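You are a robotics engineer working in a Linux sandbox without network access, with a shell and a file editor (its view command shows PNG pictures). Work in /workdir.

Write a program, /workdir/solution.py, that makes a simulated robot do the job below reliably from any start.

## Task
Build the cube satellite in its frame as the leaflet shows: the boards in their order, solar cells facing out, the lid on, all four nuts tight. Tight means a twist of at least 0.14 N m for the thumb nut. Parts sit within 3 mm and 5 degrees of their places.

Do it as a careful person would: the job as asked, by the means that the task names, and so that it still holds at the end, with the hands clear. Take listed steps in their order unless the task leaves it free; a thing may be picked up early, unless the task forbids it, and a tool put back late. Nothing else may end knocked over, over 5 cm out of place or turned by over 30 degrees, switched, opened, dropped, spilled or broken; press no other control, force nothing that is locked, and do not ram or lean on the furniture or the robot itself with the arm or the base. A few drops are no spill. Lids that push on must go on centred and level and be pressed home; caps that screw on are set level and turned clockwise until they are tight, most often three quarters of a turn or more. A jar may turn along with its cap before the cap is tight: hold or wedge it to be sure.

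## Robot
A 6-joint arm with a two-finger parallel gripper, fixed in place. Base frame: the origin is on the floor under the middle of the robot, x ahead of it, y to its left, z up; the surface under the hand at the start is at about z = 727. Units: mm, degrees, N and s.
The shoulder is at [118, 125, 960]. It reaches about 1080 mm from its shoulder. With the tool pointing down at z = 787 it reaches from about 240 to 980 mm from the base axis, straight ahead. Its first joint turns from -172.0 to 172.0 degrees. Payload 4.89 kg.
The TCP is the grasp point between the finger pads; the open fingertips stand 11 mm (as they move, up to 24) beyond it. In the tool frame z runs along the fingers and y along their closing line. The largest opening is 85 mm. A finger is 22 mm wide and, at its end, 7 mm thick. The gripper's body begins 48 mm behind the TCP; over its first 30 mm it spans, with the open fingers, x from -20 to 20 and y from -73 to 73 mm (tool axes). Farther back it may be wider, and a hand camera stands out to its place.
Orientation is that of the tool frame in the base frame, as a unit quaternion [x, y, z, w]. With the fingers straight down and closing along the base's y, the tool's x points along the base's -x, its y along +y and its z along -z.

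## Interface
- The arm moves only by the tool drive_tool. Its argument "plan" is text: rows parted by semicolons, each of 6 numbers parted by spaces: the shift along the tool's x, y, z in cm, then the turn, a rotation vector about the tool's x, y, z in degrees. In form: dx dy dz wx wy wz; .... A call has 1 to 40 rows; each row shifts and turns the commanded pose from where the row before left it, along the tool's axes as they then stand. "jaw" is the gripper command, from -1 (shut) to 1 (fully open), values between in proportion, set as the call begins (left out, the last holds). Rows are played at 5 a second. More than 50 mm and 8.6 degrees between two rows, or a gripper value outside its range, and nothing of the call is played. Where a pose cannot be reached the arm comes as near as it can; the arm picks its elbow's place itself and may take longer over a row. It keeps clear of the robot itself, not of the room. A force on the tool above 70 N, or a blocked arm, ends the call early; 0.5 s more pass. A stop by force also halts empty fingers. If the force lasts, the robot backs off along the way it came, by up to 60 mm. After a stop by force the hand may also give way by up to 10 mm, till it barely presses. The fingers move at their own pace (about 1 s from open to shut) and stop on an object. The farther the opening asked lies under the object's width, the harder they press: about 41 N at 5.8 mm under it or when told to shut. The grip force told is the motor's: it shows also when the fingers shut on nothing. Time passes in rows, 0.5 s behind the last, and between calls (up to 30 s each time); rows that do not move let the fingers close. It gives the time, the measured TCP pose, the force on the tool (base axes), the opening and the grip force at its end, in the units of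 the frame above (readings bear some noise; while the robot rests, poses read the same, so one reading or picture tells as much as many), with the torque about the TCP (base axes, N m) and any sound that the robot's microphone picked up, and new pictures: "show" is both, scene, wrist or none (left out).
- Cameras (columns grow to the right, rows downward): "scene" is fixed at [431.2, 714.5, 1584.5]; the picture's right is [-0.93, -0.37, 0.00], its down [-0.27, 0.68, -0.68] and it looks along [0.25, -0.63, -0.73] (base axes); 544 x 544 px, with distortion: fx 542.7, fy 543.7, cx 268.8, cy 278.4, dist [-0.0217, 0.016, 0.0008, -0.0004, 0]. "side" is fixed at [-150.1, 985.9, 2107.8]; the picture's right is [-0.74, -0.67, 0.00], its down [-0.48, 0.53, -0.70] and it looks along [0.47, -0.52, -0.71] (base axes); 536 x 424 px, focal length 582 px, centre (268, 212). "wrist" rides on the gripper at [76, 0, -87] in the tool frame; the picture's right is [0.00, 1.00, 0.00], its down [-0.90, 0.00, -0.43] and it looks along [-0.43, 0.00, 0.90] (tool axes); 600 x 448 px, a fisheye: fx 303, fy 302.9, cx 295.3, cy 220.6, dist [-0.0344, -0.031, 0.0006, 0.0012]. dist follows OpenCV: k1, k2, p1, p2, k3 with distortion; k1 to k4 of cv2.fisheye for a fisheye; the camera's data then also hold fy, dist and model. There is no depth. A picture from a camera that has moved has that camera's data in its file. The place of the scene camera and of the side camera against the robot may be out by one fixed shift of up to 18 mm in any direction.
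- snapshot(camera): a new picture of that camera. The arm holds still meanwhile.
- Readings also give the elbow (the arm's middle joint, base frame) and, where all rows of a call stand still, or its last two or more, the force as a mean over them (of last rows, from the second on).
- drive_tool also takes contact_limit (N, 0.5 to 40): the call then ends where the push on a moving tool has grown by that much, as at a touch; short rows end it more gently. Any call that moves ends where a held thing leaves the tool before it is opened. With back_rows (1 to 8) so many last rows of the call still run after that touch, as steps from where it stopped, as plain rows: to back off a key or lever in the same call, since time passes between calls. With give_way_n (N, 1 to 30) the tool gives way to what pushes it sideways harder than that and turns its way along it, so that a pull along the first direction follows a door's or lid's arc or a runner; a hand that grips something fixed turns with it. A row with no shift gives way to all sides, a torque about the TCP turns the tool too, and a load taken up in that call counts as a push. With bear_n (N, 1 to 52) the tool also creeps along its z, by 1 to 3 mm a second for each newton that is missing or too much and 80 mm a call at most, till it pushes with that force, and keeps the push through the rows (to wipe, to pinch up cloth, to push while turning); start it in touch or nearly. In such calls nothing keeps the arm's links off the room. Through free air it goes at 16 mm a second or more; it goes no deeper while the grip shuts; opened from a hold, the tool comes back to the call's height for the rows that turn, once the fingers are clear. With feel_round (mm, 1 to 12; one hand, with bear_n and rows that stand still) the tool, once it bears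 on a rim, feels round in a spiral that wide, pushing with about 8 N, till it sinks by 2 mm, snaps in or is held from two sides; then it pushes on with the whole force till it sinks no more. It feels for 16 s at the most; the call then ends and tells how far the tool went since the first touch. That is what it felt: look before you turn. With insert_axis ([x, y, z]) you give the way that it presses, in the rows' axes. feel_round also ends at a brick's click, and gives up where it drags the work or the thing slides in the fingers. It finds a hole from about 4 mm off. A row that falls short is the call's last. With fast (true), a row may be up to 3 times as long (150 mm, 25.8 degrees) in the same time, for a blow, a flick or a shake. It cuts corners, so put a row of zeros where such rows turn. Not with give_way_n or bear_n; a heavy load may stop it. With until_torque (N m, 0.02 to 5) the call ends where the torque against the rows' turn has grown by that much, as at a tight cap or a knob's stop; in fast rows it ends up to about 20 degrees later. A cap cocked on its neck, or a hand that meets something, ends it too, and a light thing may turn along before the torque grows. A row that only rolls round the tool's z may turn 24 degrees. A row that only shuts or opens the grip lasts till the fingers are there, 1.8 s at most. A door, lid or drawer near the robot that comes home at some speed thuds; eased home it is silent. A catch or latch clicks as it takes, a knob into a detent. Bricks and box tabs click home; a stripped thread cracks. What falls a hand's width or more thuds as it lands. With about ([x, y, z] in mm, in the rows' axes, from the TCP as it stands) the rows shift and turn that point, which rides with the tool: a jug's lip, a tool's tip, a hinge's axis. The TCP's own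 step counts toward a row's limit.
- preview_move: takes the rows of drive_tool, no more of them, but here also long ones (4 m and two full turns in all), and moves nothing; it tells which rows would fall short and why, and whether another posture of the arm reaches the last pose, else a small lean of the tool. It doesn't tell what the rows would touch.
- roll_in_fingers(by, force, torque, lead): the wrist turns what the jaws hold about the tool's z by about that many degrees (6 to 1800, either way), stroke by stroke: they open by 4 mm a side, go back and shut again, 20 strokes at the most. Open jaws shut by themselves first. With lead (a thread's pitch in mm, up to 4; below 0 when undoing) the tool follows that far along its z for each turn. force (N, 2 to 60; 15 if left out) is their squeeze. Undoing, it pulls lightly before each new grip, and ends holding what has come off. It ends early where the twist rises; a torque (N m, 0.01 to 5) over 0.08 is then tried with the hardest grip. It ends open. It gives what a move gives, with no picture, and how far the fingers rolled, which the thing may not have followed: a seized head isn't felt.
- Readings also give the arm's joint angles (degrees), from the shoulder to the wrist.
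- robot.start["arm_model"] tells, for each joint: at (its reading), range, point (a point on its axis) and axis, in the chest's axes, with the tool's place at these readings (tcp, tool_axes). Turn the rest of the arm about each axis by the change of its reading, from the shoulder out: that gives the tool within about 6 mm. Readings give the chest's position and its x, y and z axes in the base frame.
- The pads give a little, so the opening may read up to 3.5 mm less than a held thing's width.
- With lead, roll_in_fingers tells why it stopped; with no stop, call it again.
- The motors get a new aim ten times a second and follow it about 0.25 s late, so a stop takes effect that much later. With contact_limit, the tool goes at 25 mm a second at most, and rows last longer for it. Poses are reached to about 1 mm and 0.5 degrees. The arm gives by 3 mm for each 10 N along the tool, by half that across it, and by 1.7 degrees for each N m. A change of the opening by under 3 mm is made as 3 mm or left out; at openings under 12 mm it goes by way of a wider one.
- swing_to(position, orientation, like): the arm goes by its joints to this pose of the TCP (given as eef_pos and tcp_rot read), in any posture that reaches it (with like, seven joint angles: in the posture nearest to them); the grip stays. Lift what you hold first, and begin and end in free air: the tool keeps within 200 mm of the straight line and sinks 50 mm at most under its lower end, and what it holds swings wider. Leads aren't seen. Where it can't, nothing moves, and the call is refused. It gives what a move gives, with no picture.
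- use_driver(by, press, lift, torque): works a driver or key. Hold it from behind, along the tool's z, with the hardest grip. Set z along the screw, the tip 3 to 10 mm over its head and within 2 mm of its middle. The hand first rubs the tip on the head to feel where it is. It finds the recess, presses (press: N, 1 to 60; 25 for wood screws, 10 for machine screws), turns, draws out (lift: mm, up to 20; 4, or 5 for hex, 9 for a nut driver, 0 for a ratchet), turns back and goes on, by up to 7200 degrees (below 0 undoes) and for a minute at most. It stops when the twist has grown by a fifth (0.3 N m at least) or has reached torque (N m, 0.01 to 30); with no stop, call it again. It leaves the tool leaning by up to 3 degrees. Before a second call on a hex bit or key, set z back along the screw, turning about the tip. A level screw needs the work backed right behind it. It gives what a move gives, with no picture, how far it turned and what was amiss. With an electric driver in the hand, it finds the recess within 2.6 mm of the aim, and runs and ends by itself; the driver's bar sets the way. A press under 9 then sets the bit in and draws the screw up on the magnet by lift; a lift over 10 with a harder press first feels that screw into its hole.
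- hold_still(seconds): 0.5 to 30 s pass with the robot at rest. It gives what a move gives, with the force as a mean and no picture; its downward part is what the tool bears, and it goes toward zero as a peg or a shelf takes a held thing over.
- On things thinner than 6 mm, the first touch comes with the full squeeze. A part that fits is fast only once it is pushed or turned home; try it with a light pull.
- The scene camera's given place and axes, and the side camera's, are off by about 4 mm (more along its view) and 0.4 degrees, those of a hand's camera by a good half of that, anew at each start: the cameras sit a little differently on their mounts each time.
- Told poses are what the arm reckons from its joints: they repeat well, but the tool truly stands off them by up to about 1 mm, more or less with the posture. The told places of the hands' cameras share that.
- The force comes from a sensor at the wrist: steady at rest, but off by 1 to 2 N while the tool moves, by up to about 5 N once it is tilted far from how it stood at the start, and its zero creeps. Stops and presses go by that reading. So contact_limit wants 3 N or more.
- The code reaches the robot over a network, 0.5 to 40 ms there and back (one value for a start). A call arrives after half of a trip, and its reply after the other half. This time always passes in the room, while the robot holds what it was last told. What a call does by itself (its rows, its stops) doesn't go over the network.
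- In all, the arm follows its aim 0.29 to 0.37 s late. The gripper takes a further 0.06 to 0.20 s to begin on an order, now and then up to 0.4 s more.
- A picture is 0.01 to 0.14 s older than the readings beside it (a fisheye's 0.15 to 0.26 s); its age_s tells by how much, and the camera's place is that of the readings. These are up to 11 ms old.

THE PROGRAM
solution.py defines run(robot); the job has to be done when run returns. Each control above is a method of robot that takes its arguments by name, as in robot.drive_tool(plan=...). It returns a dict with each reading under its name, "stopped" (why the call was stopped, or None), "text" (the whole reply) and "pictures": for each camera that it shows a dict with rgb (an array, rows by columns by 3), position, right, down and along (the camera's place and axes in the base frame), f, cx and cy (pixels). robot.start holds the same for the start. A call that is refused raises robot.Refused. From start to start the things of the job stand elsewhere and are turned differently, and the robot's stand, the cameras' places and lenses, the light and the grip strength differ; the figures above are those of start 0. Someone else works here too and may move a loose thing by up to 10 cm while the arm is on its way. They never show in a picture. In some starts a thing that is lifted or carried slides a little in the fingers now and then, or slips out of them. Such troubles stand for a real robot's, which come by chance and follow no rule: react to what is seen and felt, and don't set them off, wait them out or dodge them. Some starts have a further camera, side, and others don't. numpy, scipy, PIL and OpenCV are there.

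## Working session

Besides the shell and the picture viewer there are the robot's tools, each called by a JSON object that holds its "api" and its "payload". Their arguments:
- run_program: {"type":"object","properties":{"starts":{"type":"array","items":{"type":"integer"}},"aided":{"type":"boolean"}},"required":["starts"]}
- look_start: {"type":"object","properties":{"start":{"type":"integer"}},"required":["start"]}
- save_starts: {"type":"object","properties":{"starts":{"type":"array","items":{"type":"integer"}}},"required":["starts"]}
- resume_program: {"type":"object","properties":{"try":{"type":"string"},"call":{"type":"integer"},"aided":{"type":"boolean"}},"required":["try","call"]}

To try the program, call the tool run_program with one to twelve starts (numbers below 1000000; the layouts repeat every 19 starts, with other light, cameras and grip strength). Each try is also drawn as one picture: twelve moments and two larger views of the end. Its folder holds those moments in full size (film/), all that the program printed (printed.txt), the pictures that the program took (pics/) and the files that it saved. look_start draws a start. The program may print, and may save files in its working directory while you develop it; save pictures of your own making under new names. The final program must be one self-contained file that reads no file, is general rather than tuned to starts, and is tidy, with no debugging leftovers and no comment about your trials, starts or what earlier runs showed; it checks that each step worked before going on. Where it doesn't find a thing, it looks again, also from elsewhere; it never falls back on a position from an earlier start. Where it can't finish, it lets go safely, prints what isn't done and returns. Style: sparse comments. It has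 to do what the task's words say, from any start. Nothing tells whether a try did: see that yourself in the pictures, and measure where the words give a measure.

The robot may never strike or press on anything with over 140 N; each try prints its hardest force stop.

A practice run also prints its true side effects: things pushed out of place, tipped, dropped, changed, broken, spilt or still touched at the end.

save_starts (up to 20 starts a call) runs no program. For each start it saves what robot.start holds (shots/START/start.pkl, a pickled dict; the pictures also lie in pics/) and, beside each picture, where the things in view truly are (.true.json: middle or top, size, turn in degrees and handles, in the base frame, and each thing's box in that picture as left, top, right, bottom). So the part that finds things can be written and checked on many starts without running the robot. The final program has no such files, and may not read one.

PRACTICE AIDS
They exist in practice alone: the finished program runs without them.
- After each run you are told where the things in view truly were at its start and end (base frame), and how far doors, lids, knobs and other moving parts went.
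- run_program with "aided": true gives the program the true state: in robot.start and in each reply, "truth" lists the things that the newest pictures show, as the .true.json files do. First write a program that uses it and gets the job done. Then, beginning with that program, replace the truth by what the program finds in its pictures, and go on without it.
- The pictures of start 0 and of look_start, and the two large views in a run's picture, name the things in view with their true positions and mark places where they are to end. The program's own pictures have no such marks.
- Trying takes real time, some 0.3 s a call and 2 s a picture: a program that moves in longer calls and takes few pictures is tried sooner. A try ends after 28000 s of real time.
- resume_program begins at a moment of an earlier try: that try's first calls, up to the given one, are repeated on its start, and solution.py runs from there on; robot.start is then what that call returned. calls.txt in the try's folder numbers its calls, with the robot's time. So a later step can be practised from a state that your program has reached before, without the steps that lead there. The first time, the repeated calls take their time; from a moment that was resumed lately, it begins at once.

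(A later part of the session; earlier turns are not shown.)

```bash
cd /workdir && sed -n 1,420p src/h_job.py
```

```text
class Builder:
    def __init__(self, robot):
        self.arm = Arm(robot)
        self.bench = Bench(self.arm)
        self.kind = self.lead = self.goal = self.held = self.rest = None
        self.failed = []

    def room(self, hand, grip, part, ease):
        """How much room the hand has at a grip and on its way there; None if too little."""
        arm, bench = self.arm, self.bench
        before = hand @ Pose(-UP * APPROACH)
        there, coming = arm.body(hand, grip.opening, grip.width), arm.body(before, grip.opening)
        if bench.top().distances(there).min() < 0.5 + ease or not arm.reaches(before, -25, ease):
            return None
        room = bench.clearance(np.r_[there, arm.body(hand @ Pose(-UP * APPROACH / 2), grip.opening)], part)
        return room if room > -2 and bench.lift(coming, 0, part) < 0 else None

    def fits(self, kind, grip, goal):
        """Whether the arm can bring a part into its guides with this grip."""
        hand = goal.raised(kind.mouth - kind.seat - 20) @ grip.hand
        return self.arm.reaches(hand, -25) and self.bench.lift(self.arm.body(hand, grip.opening), 2) < 0

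    def choose_grip(self, kind, pose, goal, ease=0.0, part=None):
        """The best way to take a part, as a turn of the part's axes and a grip, or None."""
        options = []
        for twin, grip in itertools.product(kind.turns, kind.grips):
            hand = pose @ twin @ grip.hand
            if hand.R[2, 2] < 0.2 and self.arm.reaches(hand, 8, ease) and not (ease and kind is PANEL and grip.rest):
                cost = grip.cost + (180 - hand.tilt) / 5 + 20 * abs(hand.R[2, 1]) + abs(self.arm.posture(hand)[1]) / 60
                cost += sum(40 for other in self.failed if norm(other.p - hand.p) < 12 and norm(vector_of(other.R.T @ hand.R)) < 25)
                options.append((cost, hand, twin, grip))
        best = np.inf, None
        for cost, hand, twin, grip in sorted(options, key=lambda option: option[0]):
            if cost >= best[0]:
                break
            room = self.room(hand, grip, part or pose, ease)
            if room is None or kind is PANEL and grip.rest is None and not self.fits(kind, grip, goal):
                continue
            cost += 8 * max(0, 8 - room)
            if cost < best[0] and self.arm.confirms(hand):
                best = cost, (twin, grip)
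        return best[1]

    def pick(self, kind, pose, twin, grip):
        arm, bench = self.arm, self.bench
        hand = pose @ twin @ grip.hand
        checked = pose in bench.fallen or kind is PANEL
        bench.misses.append((pose @ kind.core).p)
        self.failed.append(hand)
        self.kind, self.lead = kind, pose
        if not checked:
            seen = kind.locate(bench.look_from(hand.raised(50 if kind is NUT else 100), grip.opening), pose, 6)
            if seen is None or abs(wrap(seen.yaw - pose.yaw)) > 5:
                raise Trouble(f'the {kind.name} is no longer where it was')
            hand = seen @ twin @ grip.hand
        before = arm.within_reach(hand @ Pose(-UP * APPROACH), 4)
        if checked:
            bench.travel(before, width=grip.opening)
        arm.settle(before)
        arm.lower(hand)
        if norm(arm.pose.p - hand.p) > 2.5:
            raise Trouble(f"the fingers don't get to the {kind.name}")
        if not grip.width - min(3.5, grip.width / 2) < arm.grip(0) < grip.width + 2:
            raise Trouble(f"the {kind.name} isn't gripped right")
        bench.leads[kind].remove(pose)
        bench.misses.pop()
        self.failed.pop()
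        # The pads square the part up; only its place along them depends on where the hand stood.
        missed = (arm.pose.inverse() @ hand).p * [1, 0, 1]
        self.held, arm.holding = grip.hand.inverse().shifted(missed), True
        self.rest = kind.rest if grip.rest is None else grip.rest

    def take(self, kind, goal):
        """Gets a part into the hand the right way round; False if it already lies in its guides."""
        self.goal = goal
        for _ in range(16):
            pose = self.bench.find(kind)
            print('FOUND', kind.name, ((pose @ kind.core).p - self.bench.frame.p).round(1), round((pose @ kind.core).tilt), round(pose.yaw))
            offsets = [goal.inverse() @ pose @ twin for twin in kind.turns]
            if any(norm(off.p[:2]) < 4 and norm(vector_of(off.R)) < 10 and off.p[2] < kind.mouth - kind.seat - 2 for off in offsets):
                self.kind = kind
                self.bench.leads[kind].remove(pose)
                return False
            choice = self.choose_grip(kind, pose, goal)
            if choice is None:
                self.drag(kind, pose, goal)
                continue
            print('GRIP', choice[1].rest, choice[1].hand.p.round(), round((pose @ choice[0] @ choice[1].hand).tilt))
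            self.pick(kind, pose, *choice)
            if choice[1].rest is None:
                return True
            self.put_down()
        raise Trouble(f"the {kind.name} can't be taken the right way round")

    def drag_ends(self, kind, pose, places, costs, room):
        """The cells of the table to which a part is best slid, with the place and the turn that it is to have there."""
        bench = self.bench
        if not kind.lies_flat(pose):
            cells = [cell for cell in np.ndindex(costs.shape) if cell[0] > 24 and room[cell] > 15 and sum(cell) % 4 == 0]
            return [(cell, places[cell], 0) for cell in sorted(cells, key=costs.__getitem__)[:30]]
        x = bench.edge + kind.half - OVERHANG
        cells = [(round(x / 10) + 50, column) for column in range(11, 90, 3)]
        cells.sort(key=lambda cell: costs[cell] + 5 * max(0, 20 - room[cell]))
        return [(cell, bench.frame([x, 10 * cell[1] - 500, 0]), angle) for cell in cells for angle in sorted(range(-90, 91, 10), key=abs)]

    def plan_drag(self, kind, pose, goal):
        """Places on the way to where a part can be gripped, and how far it is to be turned at each."""
        bench = self.bench
        if kind.lies_flat(pose) and bench.edge is None:
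            bench.feel_edge()
        start = np.r_[(pose @ kind.core).p[:2], bench.table]
        places, costs, room = bench.routes(kind, start, pose)
        for cell, end, angle in self.drag_ends(kind, pose, places, costs, room):
            if self.choose_grip(kind, kind.laid(pose, end, angle), goal, 4, pose):
                way = way_back(costs, cell)
                inner = ndimage.uniform_filter1d(places[way], 3, axis=0)[1:-1]
                shares = np.cumsum(np.r_[0, np.clip(room[way][1:-1], 0.2, 30), 1])
                return np.r_[[start], inner, [end]], angle * shares / shares[-1]
        raise Trouble(f"the {kind.name} can't be reached")

    def clear_lane(self, kind, pose, route):
        """Moves one loose part that is in the way of another; tells whether there was one."""
        bench = self.bench
        for other, place in bench.loose(pose):
            gaps = other.box(place).distances(route)
            if other is not PANEL and gaps.min() < min(1.25 * kind.half, gaps[0] - 5) and self.choose_grip(other, place, None):
                bench.leads[other].remove(place)
                bench.leads[other].insert(0, place)
                place = bench.find(other)
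                choice = self.choose_grip(other, place, None)
                if choice is not None:
                    self.pick(other, place, *choice)
                    self.put_down(route)
                    return True
        return False

    def choose_drag(self, kind, pose, route, angles):
        """The opening and the poses of the hand that have the most room on a route."""
        arm, bench, core = self.arm, self.bench, pose @ kind.core
        first = arm.posture(hand_at(route[0]))[0]
        options = []
        for width, yaw in itertools.product({0, 60 * kind.lies_flat(pose)}, range(-165, 166, 15)):
            tip = tip_length(width)
            hands = [arm.within_reach(hand_at([*p[:2], core.p[2] + 2 + tip], first + yaw + angle), 8, tip)
                     for p, angle in zip(route, angles * (width > 0))]
            if all(arm.reaches(hand, 5) for hand in hands):
                room = min(bench.clearance(arm.body(hand, width)[::3], pose) for hand in hands[::3])
                uneven = width * max(abs(hands[0].R[:, 1] @ core.R[:, 2]), *(abs(hand.R[2, 1]) for hand in hands))
                options.append((min(room, 15) - uneven + width / 5 - abs(yaw) / 60, width, hands))
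        if not options:
            raise Trouble(f'the {kind.name} lies out of reach')
        return max(options, key=lambda option: option[0])[1:]

    def drag(self, kind, pose, goal):
        """Slides a part under the fingertips some way to where it can be gripped: a flat one to the table's edge."""
        arm, bench = self.arm, self.bench
        route, angles = self.plan_drag(kind, pose, goal)
        if self.clear_lane(kind, pose, route):
            return
        count = 22 if abs((pose @ kind.core).R[2, 2]) > 0.995 or kind is NUT else 7
        if len(route) > 1.4 * count:
            route, angles = route[:count], angles[:count]
        width, hands = self.choose_drag(kind, pose, route, angles)
        print('DRAG', (route[[0, -1]] - bench.frame.p).round().tolist(), len(route), round(angles[-1]), round(hands[0].yaw), width)
        bench.travel(hands[0].at_height(kind.box(pose).points()[:, 2].max() + tip_length(width) + 12), width=width)
        reached = 0
        if not arm.lower(hands[0].raised(-8), 3):
            for reached in [*range(3, len(hands) - 2, 3), len(hands) - 1]:
                if not arm.go(hands[reached].at_height(arm.aim.p[2]), step=7, swing=4, bear_n=4, contact_limit=12):
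                    break
        bench.leads[kind].remove(pose)
        bench.note(kind, kind.laid(pose, route[reached], angles[reached]), True)
        arm.go(arm.within_reach(arm.aim.raised(40), 3), step=8)

    def hand_for(self, pose):
        """The pose of the hand that brings the held part to a pose."""
        return self.arm.within_reach(pose @ self.held.inverse(), 3, self.held.p[2])

    def carry(self, pose):
        self.bench.travel(self.hand_for(pose), self.kind.box(self.held).points())

    def free_place(self, lane):
        """A pose near the hand, off a lane, in which the held part can be put down and taken again."""
        kind, arm, bench = self.kind, self.arm, self.bench
        attitude = kind.attitude(self.held, self.rest)
        places = [bench.frame([x, y, 0]) for x in range(-250, -80, 20) for y in range(-380, 381, 20)]
        places = [p for p in places if all(norm((p - q)[:2]) > 75 + 1.4 * kind.half for q in lane)]
        places.sort(key=lambda p: norm(p - arm.pose.p))
        yaws = sorted(range(-180, 180, 30), key=lambda yaw: abs(yaw - arm.angles(arm.aim)[2]))
        for room, place in itertools.product((55, 30, 15), places):
            if bench.clearance(place[None]) > room + kind.half:
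                for yaw in yaws:
                    hand = level(place, yaw) @ attitude
                    hands = [hand] + [hand @ self.held @ kind.grips[0].hand] * (isinstance(kind, Plate) and self.rest == 0)
                    if (all(arm.reaches(h, 30, 12) and bench.clearance(arm.body(h, 85)) > 12 for h in hands)
                            and bench.top().distances(arm.body(hand, arm.width)[-18:]).min() > 10
                            and bench.clearance(kind.box(hand @ self.held).points()) > room):
                        return hand @ self.held
        raise Trouble('there is no free place on the mat')

    def put_down(self, lane=()):
        kind, arm = self.kind, self.arm
        pose = self.free_place(lane)
        upright = self.rest == 0 and self.held.tilt > 148
        self.carry(pose.raised(30))
        arm.lower(self.hand_for(pose.raised(-6)), 4)
        self.bench.note(kind, pose, not upright)
        self.release(16)
        self.kind = None
        arm.go(arm.within_reach(arm.aim @ Pose(-UP * APPROACH), 4), step=10)

    def release(self, extra):
        self.arm.holding = False
        self.arm.grip(self.arm.width + extra)

    def offset(self, goal):
        """How the held part stands against its place."""
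        return goal.inverse() @ self.arm.pose @ self.held

    def engaged(self):
        """Whether the held part resists a small push to both sides."""
        forces = []
        for shift in (3, -6, 3):
            self.arm.drive([np.array([0, shift, 0, 0, 0, 0]), STILL, STILL])
            forces.append(self.arm.force @ self.arm.pose.R[:, 1])
        print('PUSH', np.round(forces, 1))
        return forces[1] - forces[0] > 3.5

    def enter(self, goal):
        """Brings the held part over its place and into the mouth of its rods or slots."""
        arm, kind = self.arm, self.kind
        over, mouth = goal.raised(142 - kind.seat), kind.mouth - kind.seat
        self.carry(over)
        for reach in (2.5, 4, 5):
            if isinstance(kind, Plate):
                held = kind.in_hand(self.bench.look(), self.held)
                if held is None:
                    raise Trouble(f"the {kind.name} doesn't sit right in the fingers")
                self.held = held
            arm.settle(self.hand_for(over))
            if not arm.lower(self.hand_for(goal.raised(mouth - 6)), 4):
                arm.drive([STILL] * 2, bear_n=8, feel_round=reach, insert_axis=list(-arm.pose.R[2]))
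            off = self.offset(goal)
            print('ENTER', kind.name, off.p.round(1), round(off.yaw, 1), round(off.p[2] - mouth, 1))
            if off.p[2] < mouth - 2.5 and abs(off.p[1]) < 2.2 and abs(off.yaw) < 2.5 and self.engaged():
                return
            arm.rise(self.hand_for(over).p[2], step=10)
        raise Trouble(f"the {kind.name} doesn't go in")

    def slide_down(self, goal):
        """Lowers the held part on its rods or in its slots, easing off where it rubs."""
        arm = self.arm
        if self.kind is PANEL:
            goal = goal.raised(self.bench.lift(arm.body(self.hand_for(goal), 12), 2))
        for _ in range(4):
            arm.resync()
            part = arm.aim.shifted(arm.force * [0.15, 0.15, 0]) @ self.held
            if arm.lower(self.hand_for(level(part.p, part.yaw).at_height(goal.p[2] - 2)), 10):
                return
            if self.offset(goal).p[2] < 2:
                return
        if self.offset(goal).p[2] > 12:
            raise Trouble(f'the {self.kind.name} jams')

    def press_home(self, goal, force):
        """Presses on the top of a part with shut fingers and checks its height."""
        arm, kind = self.arm, self.kind
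        hand = hand_at(goal(UP * (kind.height + tip_length(0))), arm.angles(arm.aim)[2])
        arm.grip(0)
        arm.go(arm.within_reach(hand.raised(10), 3), step=6, contact_limit=12)
        arm.lower(arm.within_reach(hand.raised(-4), 3))
        arm.drive([STILL] * 5, bear_n=force)
        gap = arm.pose.p[2] - hand.p[2]
        print('GAP', kind.name, round(gap, 2))
        arm.go(arm.within_reach(arm.aim.raised(25), 3), width=12)
        if not -2.6 < gap < 1.6:
            raise Trouble(f"the {kind.name} isn't home: its top is off by {gap:.1f} mm")

    def withdraw(self):
        """Lets go of the held part and lifts the fingers over its top."""
        arm = self.arm
        top = self.kind.box(arm.pose @ self.held).points()[:, 2].max()
        self.release(10)
        arm.rise(arm.aim.p[2] + top + 8 - arm.body(arm.aim, 0)[:, 2].min(), step=15)

    def fit(self, kind, goal):
        """Puts a board, a panel or the lid in its place."""
        if self.take(kind, goal):
            self.enter(goal)
            with contextlib.suppress(Slipped):
                self.slide_down(goal)
            self.withdraw()
        else:
            self.bench.travel(self.arm.within_reach(hand_at(goal(UP * (kind.mouth - kind.seat + kind.height + 35)), goal.yaw)), width=0)
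        self.press_home(goal, 8 if kind is PANEL else 20)
        self.done(goal)

    def done(self, goal):
        self.bench.fitted.append((self.kind, goal))
        if self.kind.count == 1:
            self.bench.leads[self.kind].clear()
        self.kind = None
        self.failed.clear()

    def regrip_nut(self, place, yaw):
        arm = self.arm
        arm.grip(28)
        hand = hand_at(place + UP * 39, arm.posture(hand_at(place))[0] + yaw)
        arm.roll(arm.angles(arm.aim)[2] - arm.angles(hand)[2], 23)
        arm.move(hand)
        if not 16 < arm.grip(0) < 22:
            raise Trouble("the nut isn't on its rod")

    def run_down(self, place):
        """Turns the nut until it bears on the lid."""
        for stroke in range(12):
            self.regrip_nut(place, 150)
            free = self.arm.roll(300, 20, THREAD_PITCH, until_torque=0.08)
            print('RUN', stroke, round(self.arm.posture(self.arm.pose)[1] + 150), free)
            if not free and stroke > 3:
                return
        raise Trouble("the nut doesn't run down its thread")

    def tighten(self, place):
        arm = self.arm
        for torque in (0.19, 0.19, 0.16, 0.16):
            self.regrip_nut(place, 60)
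            free = arm.roll(90, 2.5, until_torque=torque)
            print('TIGHT', torque, round(arm.posture(arm.pose)[1] + 60), free, arm.reply['moment'][2])
            if not free:
                arm.roll(10, 2.5)
                return
        raise Failure("a nut doesn't get tight")

    def screw_nut(self, goal):
        arm = self.arm
        if self.take(NUT, goal):
            self.enter(goal)
            with contextlib.suppress(Slipped):
                arm.lower(self.hand_for(goal), 4)
            print('NUTFOOT', round(self.offset(goal).p[2], 2))
            self.release(9)
        else:
            self.bench.travel(hand_at(goal.p + UP * 70), width=28)
        self.run_down(goal.p)
        self.tighten(goal.p)
        self.held = arm.pose.inverse() @ goal
        self.withdraw()
        self.press_home(goal, 4)
        self.done(goal)

    def let_go(self):
        """Puts down what the hand holds, or opens it and backs off."""
        arm = self.arm
        if arm.holding:
            return self.put_down()
        arm.grip(max(24, arm.width + 10))
        arm.go(arm.within_reach(arm.aim @ Pose(-UP * APPROACH), 4), step=15)

    def recover(self):
        """Frees the hand and looks for the part that was lost or missed."""
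        bench, place = self.bench, self.arm.pose.p
        self.let_go()
        if self.kind is not None:
            bench.leads[self.kind] = [lead for lead in bench.leads[self.kind] if lead is not self.lead]
            bench.search(self.kind, place, [self.lead, self.goal])
            self.kind = None

    def attempt(self, step, *arguments):
        for number in range(10):
            try:
                if number:
                    self.recover()
                return step(*arguments)
            except Trouble as trouble:
                print(f'Trouble: {trouble}.')
        raise Failure('a step went wrong too often')

    def steps(self):
        frame = self.bench.frame
        steps = [(kind.name, self.fit, kind, frame.raised(kind.seat)) for kind in (BATTERY, COMPUTER, RADIO)]
        steps += [(f'{name} panel', self.fit, PANEL, frame @ level(UP * PANEL.seat, side) @ Pose([0, 46, 0]))
                  for name, side in (('back', -90), ('left', 0), ('right', 180), ('front', 90))]
        steps += [(LID.name, self.fit, LID, frame.raised(LID.seat))]
        return steps + [(f'nut {k + 1}', self.screw_nut, frame @ Pose(rod + UP * NUT.seat)) for k, rod in enumerate(RODS)]


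def run(robot):
    builder = Builder(robot)
    steps = [('the whole job',)]
    try:
        builder.attempt(builder.bench.find_frame)
        builder.attempt(builder.bench.survey)
        steps = builder.steps()
        while steps:
            builder.attempt(*steps[0][1:])
            steps.pop(0)
        builder.arm.rise(builder.bench.table + 300, width=85)
        print('The satellite is built.')
    except (Trouble, Failure) as trouble:
        print(f"Stopped: {trouble}. Not done: {', '.join(step[0] for step in steps)}.")
        with contextlib.suppress(Trouble):
            builder.let_go()
            builder.arm.rise(builder.bench.table + 300)
```

```bash
cd /workdir && cat src/f_parts.py
```

```text
def mat_colour(view, frame):
    points = np.concatenate([rectangle(half, half, 0, 30)[0][30:] for half in (100, 120, 140)])
    return np.median(view.sample(frame(points))[view.sees(frame(points))], axis=0)


def violet(r, g, b):
    """The blue of the cells and the battery, also under glare."""
    return ramp(b - g + 0.7 * np.clip(r - g, -0.1, 0.1), 0.07, 0.16)


def square_shell(half):
    rim, field, beyond = (rectangle(h, h, 0, count)[0] for h, count in ((half - 2.5, 7), (0.6 * half, 3), (half + 3.5, 7)))
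    return shell(np.r_[rim, field], beyond)


def sides_of(core):
    """The eight ways in which a square can lie in the same place."""
    return [core.nudged([0, 0, 0, flip, 0, 0]).nudged([0, 0, 0, 0, 0, yaw]) for flip in (0, 180) for yaw in (0, 90, 180, 270)]


def settled(pose, tilts):
    """A pose tipped to the nearest of some tilts."""
    tilt = min(tilts, key=lambda tilt: abs(tilt - pose.tilt))
    return pose.tipped(lean_of(pose.R[:, 2]) * (tilt / max(pose.tilt, 1e-6) - 1))


def slanted(p, yaw=0.0, slant=0.0, beyond=0.0):
    """Fingertips turned about their closing line, some way beyond a point."""
    return hand_at(p, yaw).nudged([0, 0, 0, 0, slant, 0]) @ Pose(UP * beyond)


class Grip:
    """A way to take a part: to fit it at once, or to put it down at a tilt, rest, and take it anew."""

    def __init__(self, tips, width, opening, rest=None, cost=0.0):
        self.hand = tips @ Pose(-UP * tip_length(width))
        self.width, self.opening, self.rest = width, opening, rest
        self.cost = cost if rest is None else cost + 30 + 2 * rest


class Part:
    """A part's axes stand at the middle of its foot; those of its core lie in its flat side, if it has one."""
    count, mouth, rest, least_score = 1, ROD_TOP, 0, 0.28
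    turns = [Pose()]
    rotations = np.array([R @ turn(UP * yaw) for R in sphere(140)[:70] for yaw in range(0, 90, 18)])

    def box(self, pose):
        return Box(pose, self.half, self.half, self.height)

    def solids(self, pose):
        return [self.box(pose)]

    def lowest(self, pose):
        return self.box(pose).points()[:, 2].min()

    def lies_flat(self, pose):
        """Whether the part offers no grip when it lies on the table with this side up."""
        return False

    def laid(self, pose, place, angle):
        """The pose of the part once it has been turned and has settled at a place."""
        core = pose @ self.core
        core = settled(core, (0, 180) if self.lies_flat(pose) else (0, 90, 180)).tipped(UP * angle)
        pose = Pose(place, core.R) @ self.core.inverse()
        return pose.raised(place[2] - self.lowest(pose))

    def attitude(self, held, rest):
        """The most upright hand that sets the held part down on the origin at a tilt."""
        lean = lean_of(DOWN @ (held @ self.core).R[:, 2])
        hand = hand_at([0, 0, 0]).tipped(lean * (rest / max(norm(lean), 1e-6) - 1))
        return hand.shifted(-np.r_[(hand @ held @ self.core).p[:2], self.lowest(hand @ held)])

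    def usable(self, grips):
        """The grips that leave the hand over the table when the part is put down."""
        def clear(grip):
            hand = np.concatenate(hand_pieces(round(grip.width)) + hand_pieces(round(grip.opening)))
            return self.attitude(grip.hand.inverse(), grip.rest)(hand)[:, 2].min() > 0.5
        return [grip for grip in grips if grip.rest is None or clear(grip)]

    def viewpoint(self, pose, yaw):
        return hand_at(pose.p + UP * 165, yaw)


class Plate(Part):
    """A flat square part with the four keyed holes and a block on top to take it by."""

    def __init__(self, name, tint, half, top, height, block, tips, seat):
        self.name, self.tint, self.half, self.top, self.height, self.seat = name, tint, half, top, height, seat
        self.thickness = 4 if half > 42 else 2
        self.core = Pose(UP * (top - self.thickness / 2))
        self.holes, self.shell = RODS + UP * top, square_shell(half)
        self.square = rectangle(half, half, top, 8)
        points, normals = rectangle(half, half, top, 14)
        board = half < 42
        covered = (normals[:, 0] > 0) | (normals[:, 0] == 0) & (block > 60)
        keep = ~(covered & (np.abs(np.cross(points, normals)[:, 2]) < 24) & board)
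        self.edges = points[keep], normals[keep]
        grips = [Grip(slanted(UP * tips), block, block + 18)]
        for yaw in (0, 180, 90, -90):
            if not (board and yaw % 180):
                grips += [Grip(slanted(UP * (tips + abs(slant) / 5), yaw, slant), block, block + 18, 0, abs(slant) / 2)
                          for slant in range(-30, 31, 6)]
            if board:
                grips += [Grip(slanted(self.core.p, yaw, side * slant, 3 + 8 * abs(np.cos(np.radians(slant)))), 78, 85, rest, 30)
                          for side in (-1, 1) for slant, rest in BOARD_SLANTS]
            else:
                edge = level(UP * top / 2, yaw) @ Pose(R=turn([90, 0, 0]))
                grips += [Grip(edge @ slanted([x, 0, half - 18], flip, slant), top, 24, 35, abs(x) / 5)
                          for x in (-30, 0, 30) for flip in (0, 180) for slant in range(-45, 46, 15)]
        self.grips = self.usable(grips)

    def solids(self, pose):
        return [Box(pose, self.half, self.half, self.top), Box(pose, 13, 13, self.height)] if self is LID else [self.box(pose)]

    def lies_flat(self, pose):
        return self is LID and pose.tilt > 90

    def likeness(self, r, g, b):
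        return violet(r, g, b) if self is BATTERY else ramp(self.tint(r, g, b), *(0.18, 0.3) if self is LID else (0.08, 0.22))

    def resolve(self, views, core):
        """The pose of the part from that of its flat side, or None."""
        options = []
        for side in sides_of(core):
            pose = side @ self.core.inverse()
            above, below = facing(views, side), facing(views, side.nudged([0, 0, 0, 180, 0, 0]))
            faces = [(above, self.holes, 0), (below, RODS, self.thickness)]
            score = sum(match_holes(view, pose, holes, 7)[0] for seeing, holes, _ in faces for view in seeing)
            if self is LID:
                block = pose(UP * self.height)
                score += sum((0.5 - lookup(tinted(view, self.likeness), view.project(block))) * view.sees(block) for view in above)
            options.append((score, pose, max(faces, key=lambda face: len(face[0]))))
        _, pose, (views, holes, depth) = max(options, key=lambda option: option[0])
        if not views:
            return None
        pose, share, count = refine(views, pose, placed(self.edges, Pose(-UP * depth)), holes, FREE, (5, 3, 2, 1.5))
        return pose if share > 0.3 and count >= 3 else None

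    def sightings(self, view, table):
        """Rough places of what has the part's colour and shape, with a score."""
        image = tinted(view, self.tint)
        places = table_below(view, table + self.top, 4)
        amount = np.clip(lookup(image * view.clear, view.project(places)), 0, 0.5)
        likeness = ring_mean(amount, 22, self.half, 4) - ring_mean(amount, 1.45 * self.half, 1.9 * self.half, 4)
        found = []
        for cell in summits(likeness - 0.04, 15, 3):
            poses = spread(level([*places[cell][:2], table]), 16, 4, range(0, 90, 6))
            found.append(best_outline(view, image, self.square, poses, (3, 6), 0.15))
        return [(score, pose) for score, pose in found if score > 0.4]

    def locate(self, view, near, reach):
        """The pose of the part if it lies near a place, else None."""
        image = tinted(view, self.tint)
        score, pose = best_outline(view, image, self.square, spread(near, reach, 3, range(0, 90, 5)), (3, 6), 0.15)
        if score < 0.4:
            return None
        pose = best_outline(view, image, self.square, spread(pose, 3, 1, range(-4, 5)), (1.5,), 0.3)[1]
        pose = refine([view], pose, self.square, [], ON_TABLE, (2.5,))[0]
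        sides = sorted(((*match_holes(view, side, self.holes, 7), side) for side in sides_of(pose)[:4]), key=lambda t: -t[0])
        score, shift, side = sides[0]
        if score < max(2.7, sides[1][0] + 0.6):
            return None
        pose, share, holes = refine([view], side @ shift, self.edges, self.holes, ON_TABLE, (2, 1.5))
        return level(pose.p, pose.yaw) if holes >= 3 and share > 0.4 else None

    def in_hand(self, view, expected):
        """Where the held part sits in the tool's axes, or None if it isn't made out."""
        points, normals = rectangle(self.half, self.half, self.top, 22)
        front = points[:, 0] < (-18 if self is BATTERY else 12)
        fits = [refine([view], (view.tool @ expected).raised(-sag), (points[front], normals[front]), self.holes[[1, 3]],
                       IN_FINGERS, (3, 2, 1.2), (*HOLE[:2], self is not LID)) for sag in (0, 3, 6, 10)]
        pose, share, holes = max(fits, key=lambda fit: fit[1] + 0.2 * fit[2])
        if share + 0.2 * holes < 0.75:
            return None
        pose = view.tool.inverse() @ pose
        slide = pose.p - expected.p
        return pose if slide[2] > 1.2 or abs(slide[0]) > 1.2 else expected


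def darkness(view):
    return -np.log(cv2.GaussianBlur(view.rgb.mean(-1), (0, 0), 0.7) + 6)


def circle(radius, z):
    normals = np.array([turn(UP * a)[:, 0] for a in range(0, 360, 20)])
    return radius * normals + UP * z, normals


class Nut(Part):
    name, half, height, seat = 'thumb nut', 9.5, 22, 110
    count, least_score = 4, 0.47
    core = Pose(UP * 11)
    turns = [Pose(R=turn(UP * yaw)) for yaw in range(0, 360, 15)]
    rotations = sphere(60)

    def __init__(self):
        self.shell = shell(self.surface(-1), self.surface(1.5))
        grips = [Grip(slanted(UP * 10), 19, 36), Grip(slanted(UP * 19, 0, 179), 19, 36, 179)]
        for side in (-1, 1):
            grips += [Grip(slanted(UP * 10.5, 0, side * slant), 19, 36, 0, slant / 3) for slant in (8, 16, 24, 35, 45, 55)]
            grips += [Grip(slanted(UP * 15, 0, side * slant, 4), 19, 36, 90) for slant in (70, 90, 110)]
            grips += [Grip(slanted(UP * 12.5, 0, side * slant), 19, 36, 90) for slant in (125, 135)]
            grips += [Grip(self.core @ Pose(R=turn([90 * side, 0, 0])) @ slanted([0, 0, -4]), 22, 38, 90, 10)]
        self.grips = self.usable(grips)

    @staticmethod
    def surface(gap):
        rings = [(9.5 + gap, z) for z in (-3 - gap, 1.5, 6.5, 11 + gap)] + [(6 + gap, -7), (6 + gap, -11 - gap)]
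        ends = [circle(4, z)[0][::4] for z in (-11 - gap, 11 + gap)]
        return np.concatenate([circle(*ring)[0][k % 2::2] for k, ring in enumerate(rings)] + ends)

    def likeness(self, r, g, b):
        mat = np.median(np.r_[0, b[(np.abs(r - b) < 0.08) & (np.abs(g - b) < 0.05) & (b > -0.6)]]).astype(np.float32)
        return ramp(4.5 * np.minimum(g - b, 0.03) - np.max([r - 0.1, g, b], axis=0) + mat, 0.4, 0.75)

    def resolve(self, views, core):
        """The pose of the nut from its rough one, made exact by the hole if it stands on an end."""
        tilt = round(settled(core, (0, 90, 180)).tilt)
        if abs(tilt - core.tilt) < 20:
            core = settled(core, [tilt])
            spots = [(view, find_spot(view, level(core.p + UP * 11), 4, NUT_HOLE if tilt == 0 else HOLE)) for view in views]
            spots = [spot for spot in spots if spot[1] is not None]
            if tilt != 90 and len(spots) > 1:
                top = least_squares(lambda x: np.ravel([view.project(x) - pixel for view, pixel in spots]), core.p + UP * 11, loss='soft_l1').x
                core = Pose(top - UP * 11, core.R)
        return core @ self.core.inverse()

    def sightings(self, view, table):
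        image = darkness(view)
        places = table_below(view, table + 15, 2.5)
        below = lookup(image, view.project(places))
        steep = norm(places - view.camera.p) < 1.3 * (view.camera.p[2] - table)
        likeness = (ring_mean(below, 0, 7, 2.5) - ring_mean(below, 16, 22, 2.5)) * view.sees(places) * steep
        found = []
        for cell in summits(likeness - 0.2, 9, 12):
            poses = spread(level([*places[cell][:2], table]), 4, 1)
            score, pose = best_outline(view, image, circle(11, 15), poses, (5, 8), 0.3)
            around = lookup(image, view.project(pose(circle(21, 15)[0])))
            if score > 0.6 and np.subtract(*np.percentile(around, [70, 20])) < 0.25:
                found.append((score, pose))
        return found

    def locate(self, view, near, reach):
        """The place of an upright nut: a black hole in a dark disc."""
        image = darkness(view)
        pose = best_outline(view, image, circle(9.5, 22), spread(near, reach, 1.5), (3.5,), 0.2)[1]
        pixel = find_spot(view, pose.raised(22), 6, NUT_HOLE)
        if pixel is None:
            return None
        shift = least_squares(lambda x: view.project(pose([*x, 22])) - pixel, [0, 0]).x
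        pose = level(pose([*shift, 0]))
        points, normals = circle(9.5, 22)
        far = normals @ (pose.p - view.camera.p) > 0
        score = best_outline(view, image, (points[far], normals[far]), spread(pose, 0, 1), (2,), 0.15)[0]
        return pose if score > 0.6 else None


BOARD_SLANTS = (0, 0), (15, 0), (30, 0), (45, 0), (55, 0), (75, 20), (90, 35), (110, 55), (120, 65), (130, 72), (179, 179)
BATTERY = Plate('battery board', lambda r, g, b: b - g, 39, 24, 44, 65, 29, 16)
COMPUTER = Plate('computer board', lambda r, g, b: g - np.maximum(r, b), 39, 24, 40, 38, 27, 40)
RADIO = Plate('radio board', lambda r, g, b: r - np.maximum(g, b) - np.abs(g - b), 39, 24, 39, 40, 27, 64)
LID = Plate('lid', lambda r, g, b: np.minimum(r, g) - b, 51, 4, 17, 25, 6, 106)
NUT = Nut()
ON_TABLE = np.array([20, 20, 0.01, 0.01, 0.01, 20])
FREE = np.array([20, 20, 20, 20, 20, 20])
IN_FINGERS = np.array([6, 0.2, 8, 0.03, 8, 0.2])

# Panel axes: x along its width, y out of the cells, z up from its foot.
FACE = Pose([0, 1.5, 44.5], turn([-90, 0, 0]))
RACK_PITCH = 46.7


def cell_outline(depth):
    """The edges of a panel's cells, down to a depth under their top, in the axes of its face."""
    sides = [([side * 37.5, y - 37, 0], [side, 0, 0]) for side in (-1, 1) for y in np.arange(9, depth, 4)]
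    top = [([x, -37, 0], [0, -1, 0]) for x in range(-24, 25, 8)]
    return tuple(np.array(part, float) for part in zip(*sides, *top))


def blue(r, g, b):
    return b - r


def find_rack(view, table):
    """A score and the middle of the row of four panels."""
    image = tinted(view, blue)
    places = table_below(view, table + 70, 5)
    likeness = ring_mean(np.clip(lookup(image * view.clear, view.project(places)) - 0.5, 0, 0.5), 0, 80, 5)
    row = joined(*(placed(cell_outline(22), FACE.shifted([0, k * RACK_PITCH, 0])) for k in (-1.5, -0.5, 0.5, 1.5)))
    best = 0, None
    for cell in summits(likeness - 0.03, 25, 2):
        near = level([*places[cell][:2], table + 5])
        facing = heading(view.camera.p - near.p) - 90
        pose = best_outline(view, image, row, spread(near, 48, 4, facing + np.arange(-72, 73, 6)), (4,), 0.5)[1]
        found = best_outline(view, image, row, spread(pose, 4, 1, range(-4, 5)), (2, 4), 0.5)
        best = max(best, found, key=lambda t: t[0])
    return best


class Panel(Part):
    name, half, height, seat = 'solar panel', 43, 89, 16
    count, mouth, rest, least_score = 4, POST_TOP, 35, 0.47
    core = FACE.nudged([0, 0, -1.5, 0, 0, 0])
    turns = [Pose(), Pose(UP * 89, turn([0, 180, 0]))]
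    shell = square_shell(43.7)

    def __init__(self):
        spots = [(0, 54, 0)] + [(x, z, slant) for x in range(-30, 31, 10) for z in (64, 73) for slant in range(-45, 46, 15)]
        grips = [Grip(slanted([x, 0, z], flip, slant), 3, 24, None, z - 54 + abs(x) / 2 + abs(slant) / 3)
                 for x, z, slant in spots for flip in (0, 180)]
        for yaw, z in ((0, 28), (90, 27), (-90, 27)):
            edge = Pose(self.core.p, turn([0, yaw, 0]))
            grips += [Grip(edge @ slanted([x, 0, z], flip, slant), 3, 24, self.rest, abs(x) / 5)
                      for x in (-28, 0, 28) for flip in (0, 180) for slant in range(-45, 46, 15)]
        self.grips = self.usable(grips)

    def box(self, pose):
        return Box(pose, self.half, 1.5, self.height)

    def lies_flat(self, pose):
        return True

    def viewpoint(self, pose, yaw):
        return pose @ hand_at([0, 20, 130], -90)

    def likeness(self, r, g, b):
        return np.maximum(ramp(r - b, 0.06, 0.16) * ramp(r - b, 0.8, 0.6) * ramp(r, -0.6, -0.4), violet(r, g, b))

    def resolve(self, views, core):
        """The pose of the panel from that of its outline: which side has the cells, and which is the longer."""
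        def cells(side):
            return sum((lookup(tinted(view, violet), view.project(side(field))) - 0.4) @ view.sees(side(field)) for view in facing(views, side))

        field = rectangle(22, 22, 0, 4)[0]
        core = max(sides_of(core)[::4], key=cells)
        fits = []
        for side in sides_of(core)[:2]:
            seeing = facing(views, side)
            if len(seeing) >= len(views) / 2:
                points, normals = rectangle(37.5, 37.5, 1.5, 12)
                keep = np.abs(np.cross(points, normals)[:, 2]) < 28
                side, share, _ = refine(seeing, side, (points[keep], normals[keep]), [], FREE, (5, 3, 1.5))
                line = side([[x, 0, 1.5] for x in range(-30, 31, 5) if x])
                fits.append((sum((0.5 - lookup(tinted(view, violet), view.project(line))) @ view.sees(line) for view in seeing), share, side))
            else:
                side, share, _ = refine(views, side, rectangle(43.6, 44.7, 0, 12), [], FREE, (4, 2.5, 1.5))
                fits.append((share, share, side))
        _, share, core = max(fits, key=lambda fit: fit[0])
        return core @ self.core.inverse() if share > 0.35 else None

    def locate(self, view, near, reach):
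        """The pose of a panel that stands near a place with its cells toward the camera, or None."""
        image = tinted(view, blue)
        outline = cell_outline(55)
        score, pose = best_outline(view, image, placed(outline, FACE), spread(near, reach + 8, 1.5, (-3, 0, 3)), (1.5, 3), 0.5)
        if score < 0.6:
            return None
        face, share, _ = refine([view], pose @ FACE, outline, [], np.array([10, 0.3, 10, 1, 2, 0.5]), (2, 1.5))
        pose = face @ FACE.inverse()
        return level(pose(UP * 78), pose.yaw).raised(-78) if share > 0.7 else None


PANEL = Panel()
LEAFLET_LEAN = turn([0, 37, 0])


def find_leaflet(view, frame):
    """A score and the middle of the lower edge of the leaflet that leans behind the frame."""
    image = tinted(view, lambda r, g, b: r - b)
    foot = [([0, y, 0], [0, 0, -1]) for y in range(-190, 191, 20)]
    ends = [([0, 200 * side, z], [0, side, 0]) for side in (-1, 1) for z in range(10, 80, 15)]
    outline = placed([np.array(part, float) for part in zip(*foot, *ends)], Pose(R=LEAFLET_LEAN))
    poses = spread(frame.nudged([120, 0, 0, 0, 0, 0]), 150, 6, range(-18, 19, 3))
    behind = np.abs(frame.inverse()(poses[0])[:, 0] - 120) < 80
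    return best_outline(view, image, outline, (poses[0][behind], poses[1][behind]), (4, 8), 0.12)
```

```bash
cd /workdir && cat src/c_view.py src/d_fit.py src/e_frame.py
```

```text
def lookup(image, uv):
    flat = uv.reshape(-1, 2).astype(np.float32)
    padded = np.pad(flat, ((0, -len(flat) % 1024), (0, 0))).reshape(-1, 1024, 2)
    values = cv2.remap(image, padded, None, cv2.INTER_LINEAR)
    return values.reshape(-1, *image.shape[2:])[:len(flat)].reshape(uv.shape[:-1] + image.shape[2:])


def grid(half, step):
    t = np.arange(-round(half / step), round(half / step) + 1) * step
    return np.stack(np.meshgrid(t, t, [0.0], indexing='ij'), -1)[:, :, 0]


def axes_of(picture):
    return np.array([picture[k] for k in ('right', 'down', 'along')], float).T


class View:
    """A picture of the hand camera, with the pose of the tool that took it."""

    def __init__(self, picture, tool, seat, width):
        self.picture, self.tool, self.width = picture, tool, width
        self.camera = tool @ seat
        self.rgb = picture['rgb'].astype(np.float32)
        self.focal = np.array([picture['f'], picture.get('fy', picture['f'])])
        self.centre = np.array([picture['cx'], picture['cy']])
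        self.dist = np.array(picture['dist'], float)
        self.clear = self.unhidden()
        self.depth = self.mat = None

    def unhidden(self):
        """1 where a pixel shows the room, 0 on the hand and outside the lens."""
        mask = np.zeros(self.rgb.shape[:2], np.uint8)
        cv2.circle(mask, tuple(self.centre.astype(int)), int(0.97 * self.focal[0]), 1, -1)
        for piece in hand_pieces(round(self.width))[:9]:
            cv2.fillConvexPoly(mask, cv2.convexHull(self.project(self.tool(piece)).astype(np.int32)), 0)
        return cv2.erode(mask, np.ones((7, 7)), borderValue=0).astype(np.float32)

    def bend(self, angle):
        return angle * np.polyval(np.r_[self.dist[::-1], 1], angle * angle)

    def project(self, points, camera=None):
        camera = camera or self.camera
        q = (np.asarray(points, float) - camera.p) @ camera.R
        r = norm(q[..., :2]) + 1e-9
        bent = self.bend(np.minimum(np.arctan2(r, q[..., 2]), 1.4))
        return q[..., :2] * (bent / r)[..., None] * self.focal + self.centre

    def sample(self, points):
        return lookup(self.rgb, self.project(points))

    def sees(self, points):
        pixels = self.project(points)
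        seen = lookup(self.clear, pixels) > 0.5
        return seen if self.depth is None else seen & (lookup(self.depth, pixels / 2) > norm(points - self.camera.p) - 2)

    def plan(self, pose, half, step):
        """The square round a pose, seen along its z; rows go along its x."""
        return self.sample(pose(grid(half, step)))

    def rays(self):
        """The direction in the room of every second pixel."""
        rows, columns = self.clear.shape
        uv = (np.dstack(np.meshgrid(np.arange(0, columns, 2), np.arange(0, rows, 2))) - self.centre) / self.focal
        bent, t = norm(uv) + 1e-9, np.linspace(0, 1.3, 200)
        t = np.interp(bent, self.bend(t), t)
        return np.dstack([uv * (np.sin(t) / bent)[..., None], np.cos(t)]) @ self.camera.R.T

    def behind(self, boxes):
        """Leaves out of all searches what lies in or behind these boxes."""
        rays = self.rays()
        self.depth = np.full(rays.shape[:2], 2000, np.float32)
        for box in boxes:
            enter, leave = box.crossing(self.camera.p, rays)
            np.minimum(self.depth, enter, out=self.depth, where=(enter > 0) & (enter < leave))
        return self

    def without(self, boxes):
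        """A copy that leaves out all that these boxes cover."""
        view = copy.copy(self)
        view.clear = self.clear.copy()
        for box in boxes:
            cv2.fillConvexPoly(view.clear, cv2.convexHull(self.project(box.points()).astype(np.int32)), 0)
        return view


# A round spot's radius, that of its surround, and whether it is dark.
HOLE, SCREW, NUT_HOLE = (3.0, 4.8, True), (1.8, 3.2, True), (3.2, 6.5, True)


def ramp(x, low, high):
    return np.clip((x - low) / (high - low), 0, 1)


def tinted(view, tint):
    """How much of a colour each pixel has, set against the mat."""
    levels = np.log((cv2.GaussianBlur(view.rgb, (0, 0), 0.7) + 6) / (view.mat + 6)).astype(np.float32)
    return tint(*np.moveaxis(levels, -1, 0))


def rectangle(half_x, half_y, z=0.0, count=9):
    """Points of an outline and their outward normals."""
    t = np.linspace(-0.88, 0.88, count)[:, None]
    normals = np.repeat([[1.0, 0, 0], [-1, 0, 0], [0, 1, 0], [0, -1, 0]], count, axis=0)
    points = (normals + np.tile(t, (4, 1)) * np.cross(UP, normals)) * [half_x, half_y, 0] + UP * z
    return points, normals


def joined(*outlines):
    return tuple(np.concatenate(part) for part in zip(*outlines))


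def placed(outline, pose):
    return pose(outline[0]), outline[1] @ pose.R.T


def spread(pose, reach, step, yaws=(0,)):
    """Positions and rotations round a pose."""
    places = pose(grid(reach, step).reshape(-1, 3))
    turns = np.array([pose.R @ turn(UP * yaw) for yaw in yaws])
    return np.repeat(places, len(turns), axis=0), np.tile(turns, (len(places), 1, 1))


def best_outline(view, image, outline, poses, gaps, contrast):
    """The pose at which the image is most clearly higher inside the outline than outside."""
    points, normals = outline
    sides = np.concatenate([points + side * gap * normals for side in (-1, 1) for gap in gaps])
    pixels = view.project(np.einsum('nij,kj->nki', poses[1], sides) + poses[0][:, None])
    inner, outer = np.split(lookup(image, pixels), 2, axis=1)
    seen = np.minimum(*np.split(lookup(view.clear, pixels), 2, axis=1))
    scores = (np.tanh((inner - outer) / contrast) * seen).sum(1) / np.maximum(seen.sum(1), 0.7 * seen.shape[1])
    i = scores.argmax()
    return scores[i], Pose(poses[0][i], poses[1][i])


def summits(values, size, count):
    """Cells of the highest local maxima of a map."""
    cells = np.argwhere((values == ndimage.maximum_filter(values, size)) & (values > 0))
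    return [tuple(c) for c in sorted(cells, key=lambda c: -values[tuple(c)])[:count]]


def ring_mean(image, inner, outer, step):
    radius = norm(grid(outer, step))
    zone = ((radius >= inner) & (radius <= outer)).astype(np.float32)
    return cv2.filter2D(image.astype(np.float32), -1, zone / zone.sum())


def spot_map(view, pose, reach, radius, rim, dark, step=0.25):
    """How well each place round a pose matches a round spot: a dark one, or any that differs from its surround."""
    picture = view.plan(pose, reach + rim, step)
    picture = -picture.mean(-1) if dark else norm(picture - np.median(picture, axis=(0, 1)))
    distance = norm(grid(rim, step))
    pattern = cv2.GaussianBlur((distance < radius).astype(np.float32), (0, 0), 0.7 / step)
    scores = cv2.matchTemplate(picture, pattern, cv2.TM_CCOEFF_NORMED, mask=(distance < rim).astype(np.float32))
    return np.nan_to_num(scores, posinf=0, neginf=0) * view.sees(pose.p)


def find_spot(view, pose, reach, shape):
    """The pixel of a round spot near a pose."""
    scores = spot_map(view, pose, reach, *shape)
    i, j = np.unravel_index(scores.argmax(), scores.shape)
    if scores[i, j] < 0.75 or not (0 < i < len(scores) - 1 and 0 < j < len(scores) - 1):
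        return None
    fine = [0.5 * (a - c) / (a - 2 * b + c - 1e-9) for a, b, c in (scores[i - 1:i + 2, j], scores[i, j - 1:j + 2])]
    return view.project(pose(np.r_[(np.add([i, j], fine) - len(scores) // 2) * 0.25, 0]))


def match_holes(view, pose, holes, reach):
    """How many holes show when a pose is shifted to fit them best, and that shift."""
    maps = [spot_map(view, pose @ Pose(hole), reach, *HOLE, step=0.5) for hole in holes]
    scores = sum(ndimage.maximum_filter(ramp(m, 0.55, 0.85), 3) + 0.1 * m for m in maps)
    cell = np.unravel_index(scores.argmax(), scores.shape)
    return scores[cell], Pose(grid(reach, 0.5)[cell])


def find_edges(view, pose, outline, reach):
    """Outline points with the pixel and the direction of the sharpest change across each."""
    points, normals = outline
    t = np.linspace(-reach - 1, reach + 1, 41)
    across = points[:, None] + t[:, None] * normals[:, None]
    along = np.cross(UP, normals)[:, None]
    colours = sum(view.sample(pose(across + a * along)) for a in (-1.5, -0.75, 0, 0.75, 1.5)) / 5
    change = norm(ndimage.gaussian_filter1d(colours, 0.5 / (t[1] - t[0]), axis=1, order=1)) / (t[1] - t[0])
    k = np.clip((change * (1 - 0.3 * np.abs(t / reach))).argmax(1), 1, len(t) - 2)
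    a, b, c = (change[np.arange(len(k)), k + d] for d in (-1, 0, 1))
    shift = t[k] + (t[1] - t[0]) * np.clip(0.5 * (a - c) / (a - 2 * b + c - 1e-9), -1, 1)
    found = points + shift[:, None] * normals
    pixels = view.project(pose(found))
    direction = view.project(pose(found + along[:, 0])) - pixels
    direction = direction[:, ::-1] * [1, -1] / norm(direction)[:, None]
    good = (b > 4) & (np.abs(shift) < reach) & view.sees(pose(points))
    return points[good], pixels[good], direction[good]


def refine(views, pose, outline, holes, freedom, reaches, shape=HOLE):
    """Fits a pose to edges and holes. Gives it with the share of edges and the number of holes that agree."""
    def misses(x):
        moved = pose.nudged(x * freedom)
        return (np.concatenate([((view.project(moved(points)) - pixels) * across).sum(1) / 0.6
                                for view, (points, pixels, across) in zip(views, edges)]),
                np.reshape([(view.project(moved(hole)) - pixel) / 0.25 for view, hole, pixel in spots if pixel is not None], (-1, 2)))

    x = np.zeros(6)
    for reach in reaches:
        start = pose.nudged(x * freedom)
        edges = [find_edges(view, start, outline, reach) for view in views]
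        spots = [(view, hole, find_spot(view, start @ Pose(hole), reach, shape)) for view in views for hole in holes]
        x = least_squares(lambda x: np.concatenate([*misses(x), x], axis=None), x, loss='soft_l1' if reach > 2 else 'cauchy', f_scale=1.5).x
    of_edges, of_holes = misses(x)
    pose = pose.nudged(x * freedom)
    share = (np.abs(of_edges) < 2).sum() / max(1, sum(view.sees(pose(outline[0])).sum() for view in views))
    return pose, share, (norm(of_holes) < 5).sum()


def facing(views, pose):
    """The views that see the side of a plane to which its z points."""
    return [view for view in views if pose.inverse()(view.camera.p)[2] > 0.3 * norm(view.camera.p - pose.p)]


def sphere(count):
    """Rotations that spread the z axis evenly, from up to down."""
    k = np.arange(count) + 0.5
    tilts, headings = np.degrees(np.arccos(1 - 2 * k / count)), k * np.pi * (3 - 5 ** 0.5)
    return turn(np.c_[np.cos(headings), np.sin(headings), 0 * k] * tilts[:, None])


def shell(inside, outside):
    """Points with the weights that tell a shape from what surrounds it."""
    return np.r_[inside, outside], np.r_[np.full(len(inside), 1 / len(inside)), np.full(len(outside), -0.7 / len(outside))]


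class Cloud:
    """How surely each point of a block of the room shows a part's colour in all views that see it."""

    def __init__(self, views, kind, low, high, step):
        self.low, self.step = low, step
        self.points = np.stack(np.meshgrid(*(np.arange(a, b + step, step) for a, b in zip(low, high)), indexing='ij'), -1)
        seen = np.array([view.sees(self.points) for view in views])
        shares = np.array([lookup(tinted(view, kind.likeness), view.project(self.points)) for view in views])
        self.witnesses = seen.sum(0)
        self.values = (((shares * seen).sum(0) + 0.3) / (self.witnesses + 0.5)) ** 3

    def fill(self, boxes, margin, value):
        for box in boxes:
            corners = (box.points() - self.low + [[[-margin]], [[margin]]]).reshape(-1, 3) / self.step
            near = tuple(slice(max(0, int(a)), max(0, int(b) + 2)) for a, b in zip(corners.min(0), corners.max(0)))
            self.values[near][box.distances(self.points[near]) < margin] = value

    def blurred(self, blur):
        return ndimage.gaussian_filter(self.values, blur / self.step)

    def match(self, kind, middle):
        """The pose of a part's core that encloses the cloud best, with its score."""
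        def best(R, p):
            cells = (points @ np.swapaxes(R, -1, -2) + p[..., None, :] - self.low) / self.step
            scores = ndimage.map_coordinates(values, np.moveaxis(cells, -1, 0), order=1) @ weights
            order = np.argsort(-scores.max(1))[:keep]
            return (a[order, scores.argmax(1)[order]] for a in (R, p, scores))

        points, weights = kind.shell
        random = np.random.default_rng(0)
        places = middle + 0.24 * kind.half * np.array(list(itertools.product(range(-2, 3), repeat=3)))
        values, keep = self.blurred(0.12 * kind.half), 60
        R, p, scores = best(np.repeat(kind.rotations[:, None], len(places), axis=1), np.tile(places, (len(kind.rotations), 1, 1)))
        for blur, keep in zip((0.1, 0.08, 0.06, 0.04, 0.03, 0.02), (40, 24, 12, 6, 3, 1)):
            values = self.blurred(blur * kind.half)
            for size in blur * 0.7 ** np.arange(4):
                jolts = random.normal(size=(len(p), 40, 6)) * size * (np.arange(40) > 0)[:, None]
                tips = turn(np.degrees(jolts[..., 3:]).reshape(-1, 3)).reshape(-1, 40, 3, 3)
                R, p, scores = best(tips @ R[:, None], p[:, None] + 0.7 * kind.half * jolts[..., :3])
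        return scores[0], Pose(p[0], R[0])


# Frame axes: x from the FRONT side to the connector, z up from the table.
SCREWS = np.array([[x, y, 15.0] for x in (-71, 71) for y in (-71, 71)])
RODS = np.array([[30.0, 30, 0], [-30, -24, 0], [30, -30, 0], [-30, 24, 0]])
POST_TOP, ROD_TOP, THREAD_PITCH = 106, 123, 0.8


def table_below(view, z, step):
    return level(view.camera.p * [1, 1, 0] + UP * z)(grid(1.2 * (view.camera.p[2] - z), step))


def find_frame(view, table):
    """Rough pose of the frame: a pale floor on a dark plate that has writing on one side."""
    pale = np.log(view.rgb.min(-1) + 8)
    places = table_below(view, table + 12, 4)
    below = lookup(pale, view.project(places))
    floor, plate, mat = (ring_mean(below, a, b, 4) for a, b in ((0, 45), (62, 80), (110, 125)))
    likeness = np.minimum(floor - plate, 2 * (mat - plate)) * (ring_mean(view.sees(places), 0, 80, 4) > 0.9)
    points, normals = rectangle(80, 80, 8, 6)
    outline = joined(rectangle(50.5, 50.5, 16, 12), (points, -normals))
    tries = [best_outline(view, pale, outline, spread(level([*places[cell][:2], table]), 30, 5, range(-45, 45, 5)), (3, 7), 0.15)
             for cell in summits(likeness, 15, 5)]
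    score, pose = max(tries, key=lambda t: t[0], default=(0, None))
    if score < 0.45:
        return None
    pose = best_outline(view, pale, outline, spread(pose, 7, 1, range(-6, 7)), (1.5, 4), 0.3)[1]
    label = np.array([[x, y, 8.0] for x in range(-72, -58) for y in range(-22, 23)])
    sides = [pose.nudged([0, 0, 0, 0, 0, a]) for a in (0, 90, 180, 270)]
    return max(sides, key=lambda side: np.percentile(view.sample(side(label))[:, 0], 85))


def calibrate(views, frame, seat):
    """Fits the frame's pose and the camera's seat on the hand to the screws seen in all views."""
    def unpack(x):
        return frame.nudged([x[0], x[1], x[2], 0, 0, x[3]]), seat.nudged(x[4:])

    def errors(x):
        pose, mount = unpack(x)
        misses = [view.project(pose(screw), view.tool @ mount) - pixel for view, screw, pixel in seen]
        return np.r_[np.ravel(misses), x[4:] / [12, 12, 12, 1, 1, 1]]

    x = np.zeros(10)
    for reach, scale in ((9, 2.0), (3, 0.5), (1.5, 0.4)):
        pose, mount = unpack(x)
        seen = []
        for view in views:
            view.camera = view.tool @ mount
            pixels = [find_spot(view, pose @ Pose(screw), reach, SCREW) for screw in SCREWS]
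            seen += [(view, screw, pixel) for screw, pixel in zip(SCREWS, pixels) if pixel is not None]
        if len(seen) < 12:
            return None
        x = least_squares(errors, x, loss='cauchy', f_scale=scale).x
    misses = norm(errors(x)[:-6].reshape(-1, 2))
    return unpack(x) if (misses < 0.8).sum() >= 14 else None
```

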